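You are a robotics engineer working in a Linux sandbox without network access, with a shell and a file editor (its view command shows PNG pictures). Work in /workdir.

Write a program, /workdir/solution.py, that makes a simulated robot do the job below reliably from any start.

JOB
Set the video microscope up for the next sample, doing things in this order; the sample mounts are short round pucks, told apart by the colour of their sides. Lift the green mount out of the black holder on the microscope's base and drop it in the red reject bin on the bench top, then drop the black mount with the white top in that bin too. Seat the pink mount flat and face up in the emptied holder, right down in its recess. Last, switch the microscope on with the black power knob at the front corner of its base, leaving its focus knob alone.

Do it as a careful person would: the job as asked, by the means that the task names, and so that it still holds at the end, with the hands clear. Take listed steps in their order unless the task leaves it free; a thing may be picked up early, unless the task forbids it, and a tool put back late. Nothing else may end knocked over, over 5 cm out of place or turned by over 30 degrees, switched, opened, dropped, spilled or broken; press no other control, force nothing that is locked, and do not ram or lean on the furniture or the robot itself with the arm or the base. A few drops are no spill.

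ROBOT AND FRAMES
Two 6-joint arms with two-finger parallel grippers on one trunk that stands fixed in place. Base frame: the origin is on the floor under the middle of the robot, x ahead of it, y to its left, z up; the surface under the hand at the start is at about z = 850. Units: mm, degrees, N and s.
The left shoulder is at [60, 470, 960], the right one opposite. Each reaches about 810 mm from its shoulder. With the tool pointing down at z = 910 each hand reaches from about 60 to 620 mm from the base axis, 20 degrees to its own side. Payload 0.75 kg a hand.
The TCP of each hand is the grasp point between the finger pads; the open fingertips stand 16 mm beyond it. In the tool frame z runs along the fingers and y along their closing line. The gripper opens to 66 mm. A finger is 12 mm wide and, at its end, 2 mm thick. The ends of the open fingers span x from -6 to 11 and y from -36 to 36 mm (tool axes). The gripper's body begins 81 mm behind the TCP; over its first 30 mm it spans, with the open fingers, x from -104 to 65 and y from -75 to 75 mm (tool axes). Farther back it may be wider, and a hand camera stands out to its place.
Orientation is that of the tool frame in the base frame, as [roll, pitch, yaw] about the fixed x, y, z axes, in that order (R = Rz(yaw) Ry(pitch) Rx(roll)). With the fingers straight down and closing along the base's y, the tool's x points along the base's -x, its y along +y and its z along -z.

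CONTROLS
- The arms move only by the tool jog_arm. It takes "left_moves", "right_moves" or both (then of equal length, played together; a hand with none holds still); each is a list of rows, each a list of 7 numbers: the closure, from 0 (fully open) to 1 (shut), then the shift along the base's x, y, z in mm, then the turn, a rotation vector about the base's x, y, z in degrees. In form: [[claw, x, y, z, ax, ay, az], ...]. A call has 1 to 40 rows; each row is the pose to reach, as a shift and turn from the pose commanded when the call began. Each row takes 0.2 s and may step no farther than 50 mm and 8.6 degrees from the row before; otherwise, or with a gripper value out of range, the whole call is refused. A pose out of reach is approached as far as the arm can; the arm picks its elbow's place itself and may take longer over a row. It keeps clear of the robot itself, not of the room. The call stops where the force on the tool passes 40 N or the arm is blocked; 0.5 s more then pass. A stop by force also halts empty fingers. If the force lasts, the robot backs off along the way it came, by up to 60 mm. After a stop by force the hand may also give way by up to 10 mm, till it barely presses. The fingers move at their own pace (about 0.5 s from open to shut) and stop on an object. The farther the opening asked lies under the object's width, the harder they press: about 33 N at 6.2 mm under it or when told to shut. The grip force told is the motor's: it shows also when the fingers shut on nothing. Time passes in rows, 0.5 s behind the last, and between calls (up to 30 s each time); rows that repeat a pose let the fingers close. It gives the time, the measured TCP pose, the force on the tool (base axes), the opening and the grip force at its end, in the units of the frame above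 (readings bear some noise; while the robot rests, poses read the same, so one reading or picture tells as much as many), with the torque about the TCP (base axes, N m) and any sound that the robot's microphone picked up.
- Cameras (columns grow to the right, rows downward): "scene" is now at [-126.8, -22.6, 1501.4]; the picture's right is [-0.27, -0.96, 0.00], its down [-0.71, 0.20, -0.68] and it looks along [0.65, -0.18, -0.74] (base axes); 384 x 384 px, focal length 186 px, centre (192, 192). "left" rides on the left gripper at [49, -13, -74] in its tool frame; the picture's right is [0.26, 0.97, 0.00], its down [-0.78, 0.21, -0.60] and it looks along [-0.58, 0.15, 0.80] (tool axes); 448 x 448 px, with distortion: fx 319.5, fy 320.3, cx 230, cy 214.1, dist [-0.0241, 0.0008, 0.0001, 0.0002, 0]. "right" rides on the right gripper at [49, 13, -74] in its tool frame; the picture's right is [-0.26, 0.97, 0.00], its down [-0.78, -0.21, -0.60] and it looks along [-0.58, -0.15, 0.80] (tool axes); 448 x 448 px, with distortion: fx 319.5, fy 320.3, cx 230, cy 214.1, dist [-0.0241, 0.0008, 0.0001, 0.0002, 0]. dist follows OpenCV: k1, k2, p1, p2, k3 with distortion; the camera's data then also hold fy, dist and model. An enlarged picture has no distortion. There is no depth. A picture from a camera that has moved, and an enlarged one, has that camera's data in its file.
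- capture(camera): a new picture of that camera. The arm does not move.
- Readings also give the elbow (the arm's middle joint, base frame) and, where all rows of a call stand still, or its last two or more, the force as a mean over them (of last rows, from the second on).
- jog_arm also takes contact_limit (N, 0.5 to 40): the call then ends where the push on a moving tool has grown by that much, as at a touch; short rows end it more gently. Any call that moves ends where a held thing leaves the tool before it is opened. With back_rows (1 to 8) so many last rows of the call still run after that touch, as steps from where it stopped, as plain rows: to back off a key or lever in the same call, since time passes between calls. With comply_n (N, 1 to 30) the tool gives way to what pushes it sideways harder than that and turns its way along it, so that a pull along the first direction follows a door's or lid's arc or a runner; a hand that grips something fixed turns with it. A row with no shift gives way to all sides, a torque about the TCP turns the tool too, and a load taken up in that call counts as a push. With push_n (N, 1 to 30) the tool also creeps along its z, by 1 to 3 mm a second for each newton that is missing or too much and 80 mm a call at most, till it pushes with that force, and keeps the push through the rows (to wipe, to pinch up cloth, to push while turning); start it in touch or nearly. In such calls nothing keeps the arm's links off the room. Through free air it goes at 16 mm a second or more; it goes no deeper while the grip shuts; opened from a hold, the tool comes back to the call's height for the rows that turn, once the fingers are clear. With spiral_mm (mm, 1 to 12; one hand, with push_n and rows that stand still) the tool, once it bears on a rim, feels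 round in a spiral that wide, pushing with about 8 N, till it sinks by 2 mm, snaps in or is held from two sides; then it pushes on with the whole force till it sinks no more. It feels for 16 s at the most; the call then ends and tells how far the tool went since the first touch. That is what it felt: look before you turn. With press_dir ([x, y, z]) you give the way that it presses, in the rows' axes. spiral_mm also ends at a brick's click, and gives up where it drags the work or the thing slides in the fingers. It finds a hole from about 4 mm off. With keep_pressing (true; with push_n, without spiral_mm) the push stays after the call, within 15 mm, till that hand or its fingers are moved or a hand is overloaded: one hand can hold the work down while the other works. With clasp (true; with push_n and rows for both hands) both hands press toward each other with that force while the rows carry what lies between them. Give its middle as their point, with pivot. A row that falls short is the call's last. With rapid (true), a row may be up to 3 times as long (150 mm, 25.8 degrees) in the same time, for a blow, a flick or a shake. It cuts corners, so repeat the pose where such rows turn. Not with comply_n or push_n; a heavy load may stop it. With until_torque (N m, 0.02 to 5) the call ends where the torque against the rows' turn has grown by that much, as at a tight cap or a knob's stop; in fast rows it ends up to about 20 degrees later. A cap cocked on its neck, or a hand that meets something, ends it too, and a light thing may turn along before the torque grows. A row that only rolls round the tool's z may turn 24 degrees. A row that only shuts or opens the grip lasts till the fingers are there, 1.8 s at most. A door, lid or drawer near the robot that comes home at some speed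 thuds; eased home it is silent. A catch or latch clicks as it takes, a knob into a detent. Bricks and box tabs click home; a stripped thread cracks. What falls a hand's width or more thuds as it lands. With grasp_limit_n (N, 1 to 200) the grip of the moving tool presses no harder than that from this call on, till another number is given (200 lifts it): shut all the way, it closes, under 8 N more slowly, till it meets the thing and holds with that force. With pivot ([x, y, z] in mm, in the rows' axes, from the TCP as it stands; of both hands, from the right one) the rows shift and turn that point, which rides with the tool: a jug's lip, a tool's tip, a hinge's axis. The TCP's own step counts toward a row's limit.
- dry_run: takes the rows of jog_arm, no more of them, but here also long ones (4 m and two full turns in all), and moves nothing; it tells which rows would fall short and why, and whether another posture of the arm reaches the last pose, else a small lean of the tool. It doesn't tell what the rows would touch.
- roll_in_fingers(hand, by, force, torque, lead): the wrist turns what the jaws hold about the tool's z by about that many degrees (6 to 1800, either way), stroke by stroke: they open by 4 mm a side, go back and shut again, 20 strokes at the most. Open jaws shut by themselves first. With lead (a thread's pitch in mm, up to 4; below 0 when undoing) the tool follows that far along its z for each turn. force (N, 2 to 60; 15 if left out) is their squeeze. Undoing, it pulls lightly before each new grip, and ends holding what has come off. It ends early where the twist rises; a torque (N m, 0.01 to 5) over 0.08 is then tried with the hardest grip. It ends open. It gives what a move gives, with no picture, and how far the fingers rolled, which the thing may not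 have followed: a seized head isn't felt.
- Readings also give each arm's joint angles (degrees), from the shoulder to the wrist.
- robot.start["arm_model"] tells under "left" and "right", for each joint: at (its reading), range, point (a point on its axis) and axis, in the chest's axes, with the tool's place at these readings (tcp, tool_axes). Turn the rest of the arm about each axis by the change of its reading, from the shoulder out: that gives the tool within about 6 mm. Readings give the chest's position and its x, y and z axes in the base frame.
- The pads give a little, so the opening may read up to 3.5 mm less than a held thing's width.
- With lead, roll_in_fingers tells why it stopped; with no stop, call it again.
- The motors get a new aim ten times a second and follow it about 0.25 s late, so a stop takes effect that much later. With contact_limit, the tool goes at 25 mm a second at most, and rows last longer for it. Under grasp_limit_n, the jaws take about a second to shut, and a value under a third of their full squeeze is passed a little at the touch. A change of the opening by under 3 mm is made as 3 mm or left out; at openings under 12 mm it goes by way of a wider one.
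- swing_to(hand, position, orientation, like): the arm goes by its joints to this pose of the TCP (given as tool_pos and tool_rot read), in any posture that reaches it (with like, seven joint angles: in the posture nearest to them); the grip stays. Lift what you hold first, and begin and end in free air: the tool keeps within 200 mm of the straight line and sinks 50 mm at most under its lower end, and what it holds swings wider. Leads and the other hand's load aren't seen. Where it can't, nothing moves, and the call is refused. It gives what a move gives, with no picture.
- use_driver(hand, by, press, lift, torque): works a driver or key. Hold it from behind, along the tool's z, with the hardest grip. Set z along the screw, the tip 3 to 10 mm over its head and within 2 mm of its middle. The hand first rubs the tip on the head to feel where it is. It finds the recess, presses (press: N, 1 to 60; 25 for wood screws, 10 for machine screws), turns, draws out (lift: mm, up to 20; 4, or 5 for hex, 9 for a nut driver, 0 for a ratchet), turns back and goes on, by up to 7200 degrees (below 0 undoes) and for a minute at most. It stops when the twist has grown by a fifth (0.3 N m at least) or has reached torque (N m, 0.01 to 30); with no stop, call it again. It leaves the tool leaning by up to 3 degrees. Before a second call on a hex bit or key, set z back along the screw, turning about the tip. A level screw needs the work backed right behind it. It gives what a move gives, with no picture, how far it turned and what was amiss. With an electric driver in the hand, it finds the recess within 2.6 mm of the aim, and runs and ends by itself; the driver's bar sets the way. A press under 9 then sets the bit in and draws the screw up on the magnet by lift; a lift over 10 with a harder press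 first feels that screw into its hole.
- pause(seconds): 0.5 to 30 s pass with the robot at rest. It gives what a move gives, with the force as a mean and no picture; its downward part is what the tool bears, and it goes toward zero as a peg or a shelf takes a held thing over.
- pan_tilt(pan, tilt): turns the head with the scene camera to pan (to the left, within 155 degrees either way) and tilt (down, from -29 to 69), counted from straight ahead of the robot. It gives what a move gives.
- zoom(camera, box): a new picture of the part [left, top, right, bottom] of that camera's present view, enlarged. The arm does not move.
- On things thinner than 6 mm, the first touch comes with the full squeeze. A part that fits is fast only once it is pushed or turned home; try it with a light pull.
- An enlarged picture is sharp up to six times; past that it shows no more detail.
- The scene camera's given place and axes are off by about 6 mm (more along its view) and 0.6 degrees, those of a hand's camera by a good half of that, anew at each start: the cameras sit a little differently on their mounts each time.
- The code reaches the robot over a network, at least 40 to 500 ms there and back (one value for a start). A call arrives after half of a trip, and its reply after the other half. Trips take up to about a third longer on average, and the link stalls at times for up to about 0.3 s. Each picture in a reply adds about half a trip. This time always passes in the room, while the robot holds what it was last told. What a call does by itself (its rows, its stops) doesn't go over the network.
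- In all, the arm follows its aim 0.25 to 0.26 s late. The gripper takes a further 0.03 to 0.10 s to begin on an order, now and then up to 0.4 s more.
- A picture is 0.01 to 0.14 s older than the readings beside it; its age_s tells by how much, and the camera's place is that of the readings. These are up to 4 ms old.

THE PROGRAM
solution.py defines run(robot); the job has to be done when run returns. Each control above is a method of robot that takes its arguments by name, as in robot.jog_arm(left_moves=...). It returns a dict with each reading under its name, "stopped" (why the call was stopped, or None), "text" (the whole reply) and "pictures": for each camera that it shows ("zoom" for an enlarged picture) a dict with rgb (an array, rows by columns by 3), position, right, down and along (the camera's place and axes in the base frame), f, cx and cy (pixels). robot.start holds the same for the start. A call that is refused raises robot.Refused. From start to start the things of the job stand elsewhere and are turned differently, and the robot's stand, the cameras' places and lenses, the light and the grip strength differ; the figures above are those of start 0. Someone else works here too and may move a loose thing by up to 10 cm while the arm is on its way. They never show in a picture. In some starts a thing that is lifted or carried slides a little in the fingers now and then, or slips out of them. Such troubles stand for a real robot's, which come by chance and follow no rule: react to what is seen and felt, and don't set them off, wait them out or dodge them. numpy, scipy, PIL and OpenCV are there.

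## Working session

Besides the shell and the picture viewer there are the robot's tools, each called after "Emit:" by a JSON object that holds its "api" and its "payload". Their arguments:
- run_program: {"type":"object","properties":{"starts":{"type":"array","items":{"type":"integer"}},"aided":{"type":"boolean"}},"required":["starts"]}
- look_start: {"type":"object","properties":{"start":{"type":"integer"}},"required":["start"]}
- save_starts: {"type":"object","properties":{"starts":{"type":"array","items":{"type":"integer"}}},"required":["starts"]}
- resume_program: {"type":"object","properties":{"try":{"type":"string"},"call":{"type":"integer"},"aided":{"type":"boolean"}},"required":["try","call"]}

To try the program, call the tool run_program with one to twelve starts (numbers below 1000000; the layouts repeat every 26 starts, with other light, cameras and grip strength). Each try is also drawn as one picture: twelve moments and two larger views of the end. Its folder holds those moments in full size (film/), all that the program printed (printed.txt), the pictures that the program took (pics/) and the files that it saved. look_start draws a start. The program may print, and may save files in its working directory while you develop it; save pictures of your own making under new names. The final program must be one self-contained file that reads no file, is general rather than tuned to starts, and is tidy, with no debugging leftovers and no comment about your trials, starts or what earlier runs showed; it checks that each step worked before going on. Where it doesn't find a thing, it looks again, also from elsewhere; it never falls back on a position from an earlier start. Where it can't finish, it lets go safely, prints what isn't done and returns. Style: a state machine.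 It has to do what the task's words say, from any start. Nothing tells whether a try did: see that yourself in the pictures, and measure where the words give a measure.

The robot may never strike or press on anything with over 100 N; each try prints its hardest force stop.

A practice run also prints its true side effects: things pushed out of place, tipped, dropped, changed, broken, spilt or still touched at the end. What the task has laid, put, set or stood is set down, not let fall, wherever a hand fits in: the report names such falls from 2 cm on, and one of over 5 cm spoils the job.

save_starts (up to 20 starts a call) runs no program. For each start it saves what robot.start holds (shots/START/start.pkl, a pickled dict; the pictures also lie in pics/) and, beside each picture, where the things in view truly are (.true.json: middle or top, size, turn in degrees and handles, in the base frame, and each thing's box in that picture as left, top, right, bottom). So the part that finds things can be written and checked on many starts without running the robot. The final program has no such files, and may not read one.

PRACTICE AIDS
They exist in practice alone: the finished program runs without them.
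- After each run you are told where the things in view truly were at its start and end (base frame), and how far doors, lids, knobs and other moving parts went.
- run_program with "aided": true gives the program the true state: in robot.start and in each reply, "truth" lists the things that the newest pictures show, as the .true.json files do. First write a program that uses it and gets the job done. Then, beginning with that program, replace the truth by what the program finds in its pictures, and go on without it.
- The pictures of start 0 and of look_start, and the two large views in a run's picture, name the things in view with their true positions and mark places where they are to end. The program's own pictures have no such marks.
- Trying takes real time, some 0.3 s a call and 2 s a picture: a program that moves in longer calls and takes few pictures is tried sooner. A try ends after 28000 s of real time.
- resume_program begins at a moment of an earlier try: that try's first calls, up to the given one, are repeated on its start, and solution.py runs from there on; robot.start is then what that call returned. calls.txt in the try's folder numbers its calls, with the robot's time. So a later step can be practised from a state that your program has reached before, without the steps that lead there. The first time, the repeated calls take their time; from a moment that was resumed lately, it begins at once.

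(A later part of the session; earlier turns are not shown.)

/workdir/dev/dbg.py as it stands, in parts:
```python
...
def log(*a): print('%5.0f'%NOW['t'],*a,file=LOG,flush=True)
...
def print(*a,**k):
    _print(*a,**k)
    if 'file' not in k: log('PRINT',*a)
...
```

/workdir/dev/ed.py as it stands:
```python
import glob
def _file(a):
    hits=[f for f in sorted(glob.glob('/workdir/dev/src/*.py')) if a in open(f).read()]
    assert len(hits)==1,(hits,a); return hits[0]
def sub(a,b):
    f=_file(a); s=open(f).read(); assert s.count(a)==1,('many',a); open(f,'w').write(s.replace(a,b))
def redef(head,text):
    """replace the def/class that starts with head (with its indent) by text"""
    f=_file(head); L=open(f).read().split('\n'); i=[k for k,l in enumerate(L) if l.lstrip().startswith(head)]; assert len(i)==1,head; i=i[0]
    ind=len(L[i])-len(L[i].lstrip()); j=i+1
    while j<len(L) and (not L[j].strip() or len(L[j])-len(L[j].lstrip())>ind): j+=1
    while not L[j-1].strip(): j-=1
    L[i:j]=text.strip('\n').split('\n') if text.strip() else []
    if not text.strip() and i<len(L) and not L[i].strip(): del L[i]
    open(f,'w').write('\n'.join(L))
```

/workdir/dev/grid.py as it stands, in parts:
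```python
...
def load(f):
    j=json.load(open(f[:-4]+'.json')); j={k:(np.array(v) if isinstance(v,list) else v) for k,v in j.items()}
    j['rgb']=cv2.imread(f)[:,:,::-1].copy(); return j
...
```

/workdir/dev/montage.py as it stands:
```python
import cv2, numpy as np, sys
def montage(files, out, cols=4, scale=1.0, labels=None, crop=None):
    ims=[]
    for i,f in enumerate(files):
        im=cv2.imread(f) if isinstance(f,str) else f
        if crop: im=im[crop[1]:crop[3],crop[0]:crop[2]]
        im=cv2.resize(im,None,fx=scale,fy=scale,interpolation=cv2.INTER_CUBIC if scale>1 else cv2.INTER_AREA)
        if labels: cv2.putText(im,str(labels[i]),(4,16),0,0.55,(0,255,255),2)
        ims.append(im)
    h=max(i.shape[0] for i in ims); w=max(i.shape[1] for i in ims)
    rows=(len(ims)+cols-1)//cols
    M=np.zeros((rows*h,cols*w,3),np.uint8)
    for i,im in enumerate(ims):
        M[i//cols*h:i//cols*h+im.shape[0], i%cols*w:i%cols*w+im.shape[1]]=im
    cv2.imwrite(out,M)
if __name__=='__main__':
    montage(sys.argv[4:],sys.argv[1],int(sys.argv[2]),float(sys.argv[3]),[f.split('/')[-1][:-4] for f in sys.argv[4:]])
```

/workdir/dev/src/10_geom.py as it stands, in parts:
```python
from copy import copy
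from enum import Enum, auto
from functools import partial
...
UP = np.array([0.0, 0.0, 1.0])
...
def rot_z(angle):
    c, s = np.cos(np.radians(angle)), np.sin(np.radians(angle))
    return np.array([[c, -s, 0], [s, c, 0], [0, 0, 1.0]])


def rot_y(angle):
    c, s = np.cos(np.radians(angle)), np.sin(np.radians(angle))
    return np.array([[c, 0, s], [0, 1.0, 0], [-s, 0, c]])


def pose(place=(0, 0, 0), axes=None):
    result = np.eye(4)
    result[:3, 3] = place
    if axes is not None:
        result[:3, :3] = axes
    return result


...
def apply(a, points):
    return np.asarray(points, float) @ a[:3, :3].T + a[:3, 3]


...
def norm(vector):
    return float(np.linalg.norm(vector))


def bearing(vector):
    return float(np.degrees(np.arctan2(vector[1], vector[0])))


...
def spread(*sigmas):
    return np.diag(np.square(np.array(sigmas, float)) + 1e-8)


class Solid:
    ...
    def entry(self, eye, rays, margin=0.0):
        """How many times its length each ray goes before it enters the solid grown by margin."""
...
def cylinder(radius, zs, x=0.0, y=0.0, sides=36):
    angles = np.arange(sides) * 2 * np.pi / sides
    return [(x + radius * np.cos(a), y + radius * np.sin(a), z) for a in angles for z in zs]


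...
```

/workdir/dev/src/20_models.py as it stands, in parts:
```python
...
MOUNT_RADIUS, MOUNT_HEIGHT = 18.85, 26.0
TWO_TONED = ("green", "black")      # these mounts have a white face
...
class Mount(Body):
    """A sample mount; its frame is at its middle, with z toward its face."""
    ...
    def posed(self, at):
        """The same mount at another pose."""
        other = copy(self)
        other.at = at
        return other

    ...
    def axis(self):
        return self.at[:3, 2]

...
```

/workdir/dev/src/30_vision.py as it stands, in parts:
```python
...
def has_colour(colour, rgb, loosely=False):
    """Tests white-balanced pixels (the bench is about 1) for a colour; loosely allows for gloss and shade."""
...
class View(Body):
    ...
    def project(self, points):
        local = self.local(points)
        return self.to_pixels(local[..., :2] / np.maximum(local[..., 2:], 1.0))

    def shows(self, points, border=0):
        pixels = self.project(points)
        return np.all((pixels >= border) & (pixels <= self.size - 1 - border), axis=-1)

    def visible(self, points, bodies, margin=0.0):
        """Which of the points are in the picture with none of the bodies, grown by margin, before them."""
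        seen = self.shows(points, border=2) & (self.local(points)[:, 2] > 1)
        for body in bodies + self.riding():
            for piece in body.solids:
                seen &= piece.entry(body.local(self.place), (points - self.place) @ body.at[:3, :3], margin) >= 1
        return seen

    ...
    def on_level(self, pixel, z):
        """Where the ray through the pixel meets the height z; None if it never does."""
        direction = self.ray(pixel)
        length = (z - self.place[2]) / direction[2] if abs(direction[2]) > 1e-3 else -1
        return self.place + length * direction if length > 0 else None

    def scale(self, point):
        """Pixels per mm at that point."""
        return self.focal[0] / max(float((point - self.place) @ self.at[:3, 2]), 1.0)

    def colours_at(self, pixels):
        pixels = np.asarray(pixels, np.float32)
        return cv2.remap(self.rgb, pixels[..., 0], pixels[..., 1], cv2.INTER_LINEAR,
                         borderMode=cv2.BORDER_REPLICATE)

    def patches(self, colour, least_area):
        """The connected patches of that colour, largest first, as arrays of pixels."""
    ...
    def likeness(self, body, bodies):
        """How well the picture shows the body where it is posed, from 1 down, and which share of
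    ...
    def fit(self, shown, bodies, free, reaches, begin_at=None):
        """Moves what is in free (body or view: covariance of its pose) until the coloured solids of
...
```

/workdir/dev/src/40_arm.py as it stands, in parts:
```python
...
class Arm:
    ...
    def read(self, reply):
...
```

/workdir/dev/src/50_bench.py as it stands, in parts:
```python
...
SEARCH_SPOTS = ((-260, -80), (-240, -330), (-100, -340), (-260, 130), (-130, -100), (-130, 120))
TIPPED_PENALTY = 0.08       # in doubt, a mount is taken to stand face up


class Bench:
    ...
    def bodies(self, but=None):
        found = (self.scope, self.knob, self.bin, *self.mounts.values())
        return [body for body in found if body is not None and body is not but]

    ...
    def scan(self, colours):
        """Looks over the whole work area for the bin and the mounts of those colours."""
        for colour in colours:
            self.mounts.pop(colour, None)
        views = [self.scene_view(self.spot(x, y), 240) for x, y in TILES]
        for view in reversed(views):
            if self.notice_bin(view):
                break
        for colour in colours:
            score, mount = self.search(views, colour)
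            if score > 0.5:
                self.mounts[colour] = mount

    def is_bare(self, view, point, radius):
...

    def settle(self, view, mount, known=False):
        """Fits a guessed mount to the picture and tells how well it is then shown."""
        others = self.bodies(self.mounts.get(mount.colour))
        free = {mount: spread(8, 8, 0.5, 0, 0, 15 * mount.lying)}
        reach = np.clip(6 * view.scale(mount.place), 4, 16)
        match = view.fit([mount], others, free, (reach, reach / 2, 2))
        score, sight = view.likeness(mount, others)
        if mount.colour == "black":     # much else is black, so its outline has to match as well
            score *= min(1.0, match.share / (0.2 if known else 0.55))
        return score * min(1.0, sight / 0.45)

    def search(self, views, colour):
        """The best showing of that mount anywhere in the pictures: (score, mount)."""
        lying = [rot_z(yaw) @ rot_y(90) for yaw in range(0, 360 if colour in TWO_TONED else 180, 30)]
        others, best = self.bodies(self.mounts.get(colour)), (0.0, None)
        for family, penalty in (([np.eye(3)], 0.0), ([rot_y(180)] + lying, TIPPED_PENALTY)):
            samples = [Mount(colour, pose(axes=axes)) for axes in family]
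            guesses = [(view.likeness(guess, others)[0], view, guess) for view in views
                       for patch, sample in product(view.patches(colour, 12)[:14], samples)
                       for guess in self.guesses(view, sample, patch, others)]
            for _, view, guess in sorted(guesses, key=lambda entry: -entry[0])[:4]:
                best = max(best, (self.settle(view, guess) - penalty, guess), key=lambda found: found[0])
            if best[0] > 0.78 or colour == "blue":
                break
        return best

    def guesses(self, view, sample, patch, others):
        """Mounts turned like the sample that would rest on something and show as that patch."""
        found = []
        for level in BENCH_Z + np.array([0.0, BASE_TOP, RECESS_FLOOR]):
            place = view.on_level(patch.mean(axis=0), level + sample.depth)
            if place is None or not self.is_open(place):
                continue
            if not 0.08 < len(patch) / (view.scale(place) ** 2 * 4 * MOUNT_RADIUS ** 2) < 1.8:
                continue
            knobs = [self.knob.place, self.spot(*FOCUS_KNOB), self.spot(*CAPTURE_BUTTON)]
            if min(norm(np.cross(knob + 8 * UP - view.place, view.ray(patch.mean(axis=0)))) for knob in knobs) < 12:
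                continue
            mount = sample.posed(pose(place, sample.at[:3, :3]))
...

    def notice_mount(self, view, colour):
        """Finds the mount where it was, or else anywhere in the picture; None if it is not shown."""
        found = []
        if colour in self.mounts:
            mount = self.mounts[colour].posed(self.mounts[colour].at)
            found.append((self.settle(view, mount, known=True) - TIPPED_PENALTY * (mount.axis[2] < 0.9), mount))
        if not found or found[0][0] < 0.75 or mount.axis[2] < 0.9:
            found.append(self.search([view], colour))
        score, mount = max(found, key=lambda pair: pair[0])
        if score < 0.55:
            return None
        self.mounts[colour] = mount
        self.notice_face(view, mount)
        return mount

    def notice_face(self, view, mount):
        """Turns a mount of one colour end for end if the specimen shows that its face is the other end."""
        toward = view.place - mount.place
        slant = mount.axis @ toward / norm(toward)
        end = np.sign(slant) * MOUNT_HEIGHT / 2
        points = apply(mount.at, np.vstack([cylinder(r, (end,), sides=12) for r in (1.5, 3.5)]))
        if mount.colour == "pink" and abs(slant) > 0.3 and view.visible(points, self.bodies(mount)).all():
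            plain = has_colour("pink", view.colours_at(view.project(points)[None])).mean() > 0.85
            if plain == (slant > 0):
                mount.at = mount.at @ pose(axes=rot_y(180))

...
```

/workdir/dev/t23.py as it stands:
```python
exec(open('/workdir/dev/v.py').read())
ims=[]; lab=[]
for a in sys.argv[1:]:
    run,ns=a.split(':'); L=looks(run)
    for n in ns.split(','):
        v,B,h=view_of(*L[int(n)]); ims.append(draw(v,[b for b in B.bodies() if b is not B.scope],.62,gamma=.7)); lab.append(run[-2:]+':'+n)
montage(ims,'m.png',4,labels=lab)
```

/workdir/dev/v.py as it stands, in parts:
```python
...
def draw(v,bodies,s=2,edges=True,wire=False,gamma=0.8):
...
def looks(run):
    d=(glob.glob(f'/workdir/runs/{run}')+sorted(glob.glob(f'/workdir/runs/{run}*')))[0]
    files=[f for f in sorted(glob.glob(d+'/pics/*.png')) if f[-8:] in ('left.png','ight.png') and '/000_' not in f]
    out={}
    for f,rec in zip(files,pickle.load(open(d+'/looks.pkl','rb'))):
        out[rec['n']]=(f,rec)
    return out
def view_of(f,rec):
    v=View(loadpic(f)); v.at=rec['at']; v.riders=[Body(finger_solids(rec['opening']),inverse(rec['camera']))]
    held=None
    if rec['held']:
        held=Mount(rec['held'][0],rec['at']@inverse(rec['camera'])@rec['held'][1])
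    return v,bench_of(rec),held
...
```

```bash
cd /workdir/dev; cp -r src src_old5; python3 - <<'P'
from ed import *
sub('''TIPPED_PENALTY = 0.08       # in doubt, a mount is taken to stand face up
''','''AS_EXPECTED = 0.08          # in doubt, a mount is taken to lie as it did before, or else to stand face up
Sighting = namedtuple("Sighting", "rank score mount clear")
UNSEEN = Sighting(0.0, 0.0, None, False)


def best_sighting(sightings):
    return max([UNSEEN, *sightings], key=lambda sighting: sighting.rank)
''')
sub("from copy import copy\n","from collections import namedtuple\nfrom copy import copy\n")
sub('''            score, mount = self.search(views, colour)
            if score > 0.5:
                self.mounts[colour] = mount
''','''            if (found := self.search(views, colour)).score > 0.5:
                self.mounts[colour] = found.mount
''')
redef('def settle(self','''
    def settle(self, view, mount, known=False):
        """Fits a guessed mount to the picture. The score tells how well its colours are then shown; the
        rank, by which guesses are compared, also counts its outline and its specimen."""
        last = self.mounts.get(mount.colour)
        others = self.bodies(last)
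        free = {mount: spread(8, 8, 0.5, 0, 0, 15 * mount.lying)}
        reach = np.clip(6 * view.scale(mount.place), 4, 16)
        match = view.fit([mount], others, free, (reach, reach / 2, 2))
        score, sight = view.likeness(mount, others)
        score *= min(1.0, sight / 0.45)
        if mount.colour == "black":     # much else is black, so its outline has to match as well
            score *= min(1.0, match.share / (0.2 if known else 0.55))
        specimen = self.notice_specimen(view, mount, others) if mount.colour == "pink" else None
        as_expected = mount.axis @ (last.axis if last else UP) > 0.85
        rank = score * (0.75 + 0.25 * match.share + 0.12 * bool(specimen) + AS_EXPECTED * as_expected)
        return Sighting(rank, score, mount, score > 0.85 and match.share > 0.75 and as_expected)

    @staticmethod
    def notice_specimen(view, mount, others):
        """Whether the end toward the camera bears the specimen; None if the picture does not tell. The
        mount is turned end for end if that shows it to be so."""
        toward = view.place - mount.place
        slant = mount.axis @ toward / norm(toward)
        end = np.sign(slant) * MOUNT_HEIGHT / 2
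        points = apply(mount.at, np.vstack([cylinder(radius, (end,), sides=12) for radius in (1.5, 3.5, 12)]))
        if abs(slant) < 0.3 or not view.visible(points, others).all():
            return None
        middle, ring = np.split(view.colours_at(view.project(points)[None])[0], [24])
        if has_colour("pink", ring, loosely=True).mean() < 0.7:
            return None
        plain = np.median(ring, axis=0)
        view.contrast = np.linalg.norm(middle - plain, axis=1).mean() / norm(plain)
        specimen = bool(view.contrast > 0.1)
        if specimen != (slant > 0):
            mount.at = mount.at @ pose(axes=rot_y(180))
        return specimen
''')
redef('def search(self','''
    def search(self, views, colour):
        """The best sighting of that mount anywhere in the pictures."""
        lying = [rot_z(yaw) @ rot_y(90) for yaw in range(0, 360 if colour in TWO_TONED else 180, 30)]
        others, best = self.bodies(self.mounts.get(colour)), UNSEEN
        for family in ([np.eye(3)], [rot_y(180)] * (colour in TWO_TONED) + lying):
            samples = [Mount(colour, pose(axes=axes)) for axes in family]
            guesses = [(view.likeness(guess, others)[0], view, guess) for view in views
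                       for patch, sample in product(view.patches(colour, 12)[:14], samples)
                       for guess in self.guesses(view, sample, patch, others)]
            guesses.sort(key=lambda entry: -entry[0])
            best = best_sighting([best, *(self.settle(view, guess) for _, view, guess in guesses[:4])])
            if colour == "blue" or (best.clear and best.mount.axis[2] > 0.9):
                break
        return best
''')
redef('def notice_mount(self','''
    def notice_mount(self, view, colour):
        """Finds the mount where it was, or else anywhere in the picture; None if it is not shown."""
        last = self.mounts.get(colour)
        found = self.settle(view, last.posed(last.at), known=True) if last else UNSEEN
        if not (found.clear and found.mount.axis[2] > 0.9):
            found = best_sighting([found, self.search([view], colour)])
        if found.score < 0.55:
            return None
        self.mounts[colour] = found.mount
        return found.mount
''')
redef('def notice_face(self','')
P
sed -n 1,3p v.py; grep -n "def bench_of" -A10 v.py; python3 - <<'P'
import pickle
R=pickle.load(open('/workdir/runs/020_start55/looks.pkl','rb'))
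r=[r for r in R if r['n']==145][0]; print([t for t in r['truth'] if 'mount' in t['name']] if isinstance(r['truth'],list) else r['truth'])
P
ls /workdir/runs/020_start55/pics | head -12
```

```text
import sys, pickle, json, glob
sys.path.insert(0,'/workdir/dev')
for f in sorted(glob.glob('/workdir/dev/src/[1-9]*.py')): exec(compile(open(f).read(),f,'exec'))
21:def bench_of(rec):
22-    B=Bench(None,[]); B.scope=Body(microscope_solids(),rec['scope']); B.neighbours=Body(neighbour_solids(),B.scope.at)
23-    B.knob=Body(knob_solids(np.eye(4),'power'),rec['knob']); B.bin=None if rec['bin'] is None else Body(bin_solids(),rec['bin'])
24-    B.mounts={c:Mount(c,a) for c,a in rec['mounts'].items()}
25-    for m in B.mounts.values():
26-        if abs(m.place[2]-862.5)<.3 or abs(m.place[2]-903.5)<.3: m.at=shifted(m.at,(0,0,.5))
27-    return B
28-def looks(run):
29-    d=(glob.glob(f'/workdir/runs/{run}')+sorted(glob.glob(f'/workdir/runs/{run}*')))[0]
30-    files=[f for f in sorted(glob.glob(d+'/pics/*.png')) if f[-8:] in ('left.png','ight.png') and '/000_' not in f]
31-    out={}
[{'name': 'rough mount', 'centre': [409.0, 3.0, 866.0], 'size': [37.0, 37.0, 26.0], 'yaw': 106.0, 'tilt': 180, 'foot_top_z': [853.0, 879.0]}, {'name': 'rough mount', 'centre': [479.0, -124.0, 866.0], 'size': [37.0, 37.0, 26.0], 'yaw': -111.0, 'tilt': 180, 'foot_top_z': [853.0, 879.0]}, {'name': 'polished mount', 'centre': [339.0, 239.0, 869.0], 'size': [37.0, 37.0, 26.0], 'yaw': -20.0, 'tilt': 90, 'foot_top_z': [845.0, 893.0]}, {'name': 'polished mount', 'centre': [380.0, 450.0, 863.0], 'size': [37.0, 37.0, 26.0], 'yaw': 0.0, 'tilt': 0, 'foot_top_z': [850.0, 876.0]}]
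000_left.json
000_left.png
000_right.json
000_right.png
000_scene.json
000_scene.png
006_scene.json
006_scene.png
007_zoom.json
007_zoom.png
008_zoom.json
008_zoom.png
```

```bash
cd /workdir/dev; cat > t42.py <<'P'
exec(open('/workdir/dev/v.py').read())
import re, collections, multiprocessing as mp
def cls(z): return 'U' if z>.5 else 'D' if z<-.5 else 'L'
def job(d):
    run=d.split('/')[-1]; out=[]
    try: txt=open(d+'/log.txt').read(); L=looks(run)
    except Exception: return out
    last=None; shift=None
    for line in txt.split('\n'):
        if m:=re.search(r'look#(\d+) ',line): last=int(m.group(1))
        if '==' in line or ' mv ' in line: last=None
        m=re.search(r'mount#(\d+) (pink|black|green) \w+ \[([^]]*)\]',line)
        if not(m and last in L): continue
        c=m.group(2); p=np.array(m.group(3).split(),float); f,rec=L[last]
        T=rec['truth'] or []; st=[t for t in T if 'stage' in t['name']]
        if st: shift=rec['scope'][:2,3]-st[0]['top'][:2]
        if shift is None: continue
        ts=[t for t in T if 'mount' in t['name'] and norm(np.array(t['centre'][:2])+shift-p[:2])<22]
        if not ts: continue
        t=ts[0]; tc=cls(np.cos(np.radians(t['tilt'])))
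        if rec['held']: continue
        if tc=='U' and hash((run,last))%3 and c!='pink': continue
        row=[run,last,c,tc]
        for mode in ('right','none','wrong'):
            v,B,_=view_of(f,rec); B.mounts.pop(c,None)
            z=p[2]-(13 if abs(p[2]-863)<3 or abs(p[2]-904)<3 else 18.85)
            up=Mount(c,pose((*p[:2],z+13),rot_y(180*(tc=='D')))); 
            ly=Mount(c,pose((*p[:2],z+18.85),rot_z(t['yaw']-90 if tc=='L' else bearing(v.place-p))@rot_y(90)))
            if mode=='right': B.mounts[c]=ly if tc=='L' else up
            if mode=='wrong': B.mounts[c]=up if tc=='L' else ly
            r=B.notice_mount(v,c)
            row.append('-' if r is None else '?' if norm((r.place-p)[:2])>25 else cls(r.axis[2]))
            if mode=='right':
                v.contrast=None
                if r is not None and c=='pink': B.notice_specimen(v,r,B.bodies(r))
                extra=(v.contrast and round(float(v.contrast),2), r and round(bearing(r.axis)), t['yaw'])
        out.append(row+[extra])
    return out
if __name__=='__main__':
    ds=sorted(sum((glob.glob(f'/workdir/runs/{a}_*') for a in sys.argv[1:]),[]))
    with mp.get_context('fork').Pool() as P: rows=sum(P.map(job,ds,1),[])
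    pickle.dump(rows,open('t42.pkl','wb'))
    C=collections.Counter((r[2],r[3],''.join(r[4:7])) for r in rows)
    for k in sorted(C): print(k,C[k], [(r[0][1:3]+r[0][9:],r[1]) for r in rows if (r[2],r[3],''.join(r[4:7]))==k][:4] if k[2]!=k[1]*3 else '')
    print('U contrast',np.percentile([r[7][0] for r in rows if r[2]=='pink' and r[3]=='U' and r[7][0]],[0,2,10,50]).tolist())
    print('other',[(r[3],r[7][0]) for r in rows if r[2]=='pink' and r[3]!='U' and r[7][0]])
P
nproc; export OMP_NUM_THREADS=1; time python3 t42.py 016 018 019 020
```

```text
2
('black', 'U', 'U--') 2 [('1938', 114), ('1941', 74)]
('black', 'U', 'UUU') 28 
('green', 'U', 'DDD') 1 [('164', 47)]
('green', 'U', 'U--') 3 [('1932', 50), ('1942', 53), ('2052', 46)]
('green', 'U', 'UDD') 2 [('1871', 91), ('1942', 49)]
('green', 'U', 'UUD') 2 [('1871', 46), ('1927', 42)]
('green', 'U', 'UUU') 24 
('pink', 'L', 'L-U') 4 [('162', 160), ('2055', 178), ('2063', 344), ('2063', 389)]
('pink', 'L', 'L??') 1 [('2055', 175)]
('pink', 'L', 'L?U') 3 [('2055', 145), ('2055', 150), ('2055', 169)]
('pink', 'L', 'LLL') 34 
('pink', 'U', 'U-L') 8 [('1612', 150), ('1612', 213), ('169', 149), ('1932', 151)]
('pink', 'U', 'ULL') 2 [('169', 72), ('1935', 70)]
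('pink', 'U', 'UUU') 132 
U contrast [0.38, 0.3854, 0.39, 0.585]
other [('L', 0.42), ('L', 0.02), ('L', 0.06), ('L', 0.04), ('L', 0.02), ('L', 0.43), ('L', 0.64), ('L', 0.84), ('L', 0.16), ('L', 0.25), ('L', 0.4), ('L', 0.65), ('L', 0.43), ('L', 0.58), ('L', 1.03), ('L', 0.27), ('L', 0.32), ('L', 0.31), ('L', 0.34), ('L', 0.41), ('L', 0.51), ('L', 0.52), ('L', 0.53), ('L', 0.52), ('L', 0.34), ('L', 0.36), ('L', 0.33), ('L', 0.38), ('L', 0.41), ('L', 0.46), ('L', 0.47), ('L', 0.52), ('L', 0.54), ('L', 0.3), ('L', 0.37), ('L', 0.36), ('L', 0.37), ('L', 0.4), ('L', 0.53)]
real	2m13.100s
user	3m54.383s
sys	0m0.482s
```

```bash
cd /workdir/dev; python3 - <<'P'
from ed import *
redef('def search(self','''
    def search(self, views, colour, near=None):
        """The best sighting of that mount anywhere in the pictures; near is a mount whose place in them
        is tried as well, with the mount turned in other ways."""
        lying = [rot_z(yaw) @ rot_y(90) for yaw in range(0, 360 if colour in TWO_TONED else 180, 30)]
        others, best = self.bodies(self.mounts.get(colour)), UNSEEN
        for family in ([np.eye(3)], [rot_y(180)] * (colour in TWO_TONED) + lying):
            guesses = []
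            for view, axes in product(views, family):
                sample = Mount(colour, pose(axes=axes))
                found = [guess for patch in view.patches(colour, 12)[:14]
                         for guess in self.guesses(view, sample, patch, others)]
                if near and view.shows(near.place):
                    place = view.on_level(view.project(near.place), near.place[2] - near.depth + sample.depth)
                    found += [] if place is None else [sample.posed(pose(place, axes))]
                guesses += [(view.likeness(guess, others)[0], view, guess) for guess in found]
            guesses.sort(key=lambda entry: -entry[0])
            best = best_sighting([best, *(self.settle(view, guess) for _, view, guess in guesses[:4])])
            if colour == "blue" or (best.clear and best.mount.axis[2] > 0.9):
                break
        return best
''')
sub("self.search([view], colour)])","self.search([view], colour, found.mount if found.score > 0.3 else None)])")
P
grep -n "def patches" -A14 src/30_vision.py;  export OMP_NUM_THREADS=1; python3 t42.py 016 018 019 020 | grep -v other;  python3 t23.py 020_start55:175 016_start9:72 019_start35:70 016_start12:150
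```

```text
98:    def patches(self, colour, least_area):
99-        """The connected patches of that colour, largest first, as arrays of pixels."""
100-        mask = has_colour(colour, cv2.GaussianBlur(self.rgb, (0, 0), 0.8)).astype(np.uint8)
101-        for rider in self.riding():
102-            for solid in rider.solids:
103-                hull = cv2.convexHull(self.project(apply(rider.at, solid.corners)).astype(np.int32))
104-                cv2.fillConvexPoly(mask, hull, 0)
105-                cv2.polylines(mask, [hull], True, 0, 8)
106-        mask = cv2.morphologyEx(mask, cv2.MORPH_OPEN, np.ones((3, 3), np.uint8))
107-        count, labels, stats, _ = cv2.connectedComponentsWithStats(mask)
108-        large = [i for i in range(1, count) if stats[i, cv2.CC_STAT_AREA] >= least_area]
109-        found = [np.argwhere(labels == i)[:, ::-1].astype(float) for i in large]
110-        return sorted(found, key=len, reverse=True)
111-
112-    def outline(self, body, solid, bodies):
('black', 'U', 'U--') 4 [('1612', 116), ('165', 75), ('1871', 75), ('1927', 80)]
('black', 'U', 'UUU') 24 
('green', 'U', 'D??') 1 [('1944', 46)]
('green', 'U', 'U--') 5 [('162', 47), ('169', 46), ('1930', 47), ('1932', 50)]
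('green', 'U', 'UDD') 5 [('160', 42), ('164', 42), ('1941', 44), ('1942', 49)]
('green', 'U', 'UUD') 1 [('1927', 42)]
('green', 'U', 'UUU') 33 
('pink', 'L', 'L-U') 4 [('162', 160), ('2055', 178), ('2063', 344), ('2063', 389)]
('pink', 'L', 'L?L') 2 [('2055', 145), ('2055', 169)]
('pink', 'L', 'L?U') 2 [('2055', 150), ('2055', 175)]
('pink', 'L', 'LLL') 34 
('pink', 'U', 'U-L') 7 [('1612', 150), ('1612', 213), ('169', 149), ('1932', 151)]
('pink', 'U', 'U-U') 1 [('1941', 150)]
('pink', 'U', 'ULU') 2 [('169', 72), ('1935', 70)]
('pink', 'U', 'UUU') 132 
U contrast [0.38, 0.3854, 0.39, 0.585]
```

```bash
cd /workdir/dev; cat > t43.py <<'P'
exec(open('/workdir/dev/v.py').read())
ims=[];lab=[]
for a in sys.argv[1:]:
    run,n,c,mode=a.split(':'); v,B,_=view_of(*looks(run)[int(n)]); 
    if mode=='n': B.mounts.pop(c,None)
    if mode=='L': m=B.mounts[c]; m.at=pose(m.place+5.85*UP,rot_z(bearing(v.place-m.place))@rot_y(90))
    S=B.settle; print(a,'patches',[len(p) for p in v.patches(c,12)[:4]])
    def settle(view,m,known=False):
        r=S(view,m,known); print('   rank %.2f score %.2f'%(r.rank,r.score),r.mount.place,r.mount.axis,r.clear); return r
    B.settle=settle; r=B.notice_mount(v,c); ims.append(draw(v,[r] if r else [],.55,gamma=.7)); lab.append(a[9:])
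montage(ims,'m.png',4,labels=lab)
P
python3 t43.py 020_start55:150:pink:r 016_start12:150:pink:L 019_start35:70:pink:n 019_start44:46:green:r
```

```text
020_start55:150:pink:r patches [2199, 119, 49, 47]
   rank 0.58 score 0.67 [353.2 239.  863. ] [ 0. -0.  1.] False
   rank 0.58 score 0.66 [353.1 239.  863. ] [ 0. -0.  1.] False
   rank 0.57 score 0.71 [434.4 395.9 868.7] [ 1. -0. -0.] False
   rank 0.55 score 0.70 [435.  400.4 868.8] [0.9 0.5 0. ] False
   rank 0.55 score 0.69 [436.4 399.7 868.8] [-0.5  0.9 -0. ] False
   rank 0.55 score 0.69 [433.8 398.3 868.8] [-0.  1.  0.] False
016_start12:150:pink:L patches [15310]
   rank 0.50 score 0.57 [471.2 -49.1 868.3] [-0.9  0.5 -0. ] False
   rank 0.24 score 0.32 [446.7 -43.7 863. ] [-0. -0.  1.] False
   rank 0.63 score 0.71 [469.6 -45.7 867.3] [ 0.2  1.  -0. ] False
   rank 0.49 score 0.55 [470.3 -49.3 868.3] [-0.9  0.5  0. ] False
   rank 0.46 score 0.57 [474.1 -46.2 868.3] [ 1.   0.3 -0. ] False
   rank 0.46 score 0.57 [474.  -47.3 868.3] [ 1. -0.  0.] False
019_start35:70:pink:n patches [5128]
   rank 0.76 score 0.86 [ 381.1 -186.3  868.8] [0.1 1.  0. ] False
019_start44:46:green:r patches [13128]
   rank 0.94 score 0.96 [580.7 -29.4 904.5] [ 0. -0.  1.] False
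   rank 0.94 score 0.96 [580.7 -29.4 904.5] [-0.  0.  1.] False
   rank 0.96 score 0.96 [580.9 -29.4 902.4] [ 0. -0. -1.] False
   rank 0.59 score 0.73 [605.  -40.6 904.1] [0.2 1.  0. ] False
   rank 0.04 score 0.06 [765.8 -27.2 910.4] [ 0.9 -0.5  0. ] False
   rank 0.04 score 0.05 [765.8 -27.2 910.4] [0.9 0.5 0. ] False
```

View /workdir/dev/m.png

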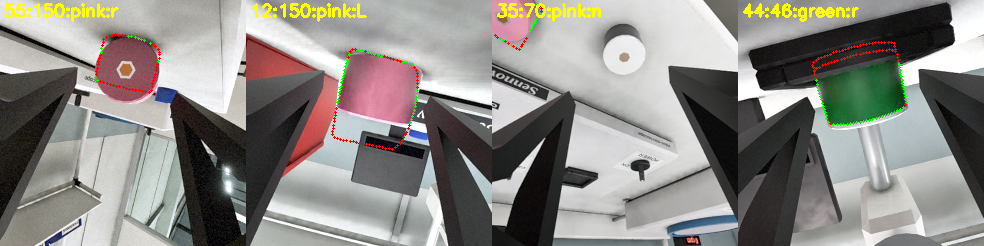

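```bash
cd /workdir/dev; python3 - <<'P'
from ed import *
sub('''                if near and view.shows(near.place):
                    place = view.on_level(view.project(near.place), near.place[2] - near.depth + sample.depth)
                    found += [] if place is None else [sample.posed(pose(place, axes))]
''','''                if near:
                    found.append(sample.posed(pose(near.place + (sample.depth - near.depth) * UP, axes)))
''')
sub("score > 0.85 and match.share > 0.75 and as_expected","score > 0.85 and match.share > 0.45 and as_expected")
sub('''        """The best sighting of that mount anywhere in the pictures; near is a mount whose place in them
        is tried as well, with the mount turned in other ways."""''','''        """The best sighting of that mount anywhere in the pictures, or at the place of the mount near."""''')
P
export OMP_NUM_THREADS=1; python3 t42.py 016 017 018 019 020 | grep -v other
```

```text
('black', 'U', 'U--') 5 [('166', 113), ('1727', 81), ('1731', 140), ('1737', 152)]
('black', 'U', 'UUU') 36 
('green', 'U', 'U--') 5 [('160', 45), ('1941', 47), ('1942', 53), ('1943', 47)]
('green', 'U', 'UDD') 5 [('164', 42), ('165', 46), ('1926', 42), ('1941', 44)]
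('green', 'U', 'UUD') 4 [('1612', 46), ('1733', 43), ('1736', 47), ('1871', 46)]
('green', 'U', 'UUU') 46 
('pink', 'L', 'L-L') 4 [('162', 160), ('2055', 178), ('2063', 344), ('2063', 389)]
('pink', 'L', 'L?L') 4 [('2055', 145), ('2055', 150), ('2055', 169), ('2055', 175)]
('pink', 'L', 'LLL') 34 
('pink', 'U', 'L-L') 1 [('169', 149)]
('pink', 'U', 'U-U') 12 [('1612', 150), ('1612', 213), ('1729', 109), ('1731', 174)]
('pink', 'U', 'ULU') 2 [('169', 72), ('1935', 70)]
('pink', 'U', 'UUL') 1 [('1745', 112)]
('pink', 'U', 'UUU') 163 
U contrast [0.38, 0.3862, 0.397, 0.575]
```

```bash
cd /workdir/dev; python3 t43.py 016_start9:149:pink:r 017_start45:112:pink:r 016_start4:42:green:n 020_start55:145:pink:n;  grep -B3 -A8 "mount#149" ../runs/016_start9/log.txt | sed 's/dq \[[^]]*\]//' | cut -c1-130
```

```text
016_start9:149:pink:r patches [13987]
   rank 1.04 score 0.96 [477.7 -15.3 896.8] [ 0. -0.  1.] True
017_start45:112:pink:r patches [1522]
   rank 0.84 score 0.77 [559.  -65.4 862.9] [ 0. -0.  1.] False
   rank 0.84 score 0.77 [559.  -65.4 862.9] [0. 0. 1.] False
   rank 0.84 score 0.77 [559.1 -65.4 862.9] [0. 0. 1.] False
   rank 0.72 score 0.76 [549.2 -65.  868.9] [-0.5  0.9  0. ] False
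   rank 0.70 score 0.77 [549.9 -68.4 868.8] [ 0.9  0.4 -0. ] False
   rank 0.69 score 0.75 [549.7 -66.3 868.9] [-0.  1. -0.] False
   rank 0.77 score 0.76 [552.3 -65.7 868.8] [-0.8  0.5  0. ] False
016_start4:42:green:n patches [6835]
   rank 0.27 score 0.33 [623.1 -10.3 898. ] [-0. -0.  1.] False
   rank 0.94 score 0.95 [572.1 -14.1 902.2] [ 0.  0. -1.] False
   rank 0.36 score 0.46 [611.1 -17.2 903.9] [ 1.  -0.1 -0. ] False
020_start55:145:pink:n patches [1738, 97, 79, 59]
   rank 0.62 score 0.69 [376.7 290.9 862.8] [0. 0. 1.] False
   rank 0.48 score 0.62 [364.  272.  868.8] [ 1.  -0.2  0. ] False
   rank 0.55 score 0.61 [366.2 270.7 868.8] [-0.9 -0.5  0. ] False
   rank 0.55 score 0.61 [363.2 269.4 868.8] [-0.5 -0.9 -0. ] False
   rank 0.51 score 0.57 [362.9 272.6 868.9] [-0.2 -1.  -0. ] False
  228    mount#146 pink pink [479.2 -15.2 896.8] z1.000
  230   mv r 30mm -> [475.2 -14.1 907.6] az-1 t60 err [-0.   1.2 -0.9]  F [-11, -17, 4] w57.9
  231   look#149 r anch True corr [-0.1  0.3  0.2  0.1 -0.1  0.1] 
  231    mount#149 pink pink [477.7 -15.3 896.8] z1.000
  233   open r 0 -> 36.2
  235   mv r 5mm -> [476.  -13.3 913.1] az-0 t60 err [-0.   0.  -8.8]  F [-1, -2, -9] w36.2
  236   mv r 10mm -> [476.4 -13.6 923.1] az-0 t60 err [ 0.4 -0.3  1.3]  F [4, 6, -7] w36.2
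  238   mv r 90mm -> [399.3 -13.4 969.1] az-1 t60 err [ 1.4 -0.7  2.6]  F [9, 18, -5] w36.2
  238 == CARRY call 153 step 2 real 456
  240   look#155 r anch True corr [-1.2 -0.  -0.6 -0.2 -0.2 -0.1] held 0.92 [ 8.5 -0.3  7.7] tilt 0.5 at [-195.5    4.   107.3]
  240 == SEAT call 155 step 2 real 459
  243   mv r 117mm -> [513.8 -31.3 972.3] az11 t60 err [-2.8  0.7 -1.6]  F [-13, -14, 0] w36.2
```

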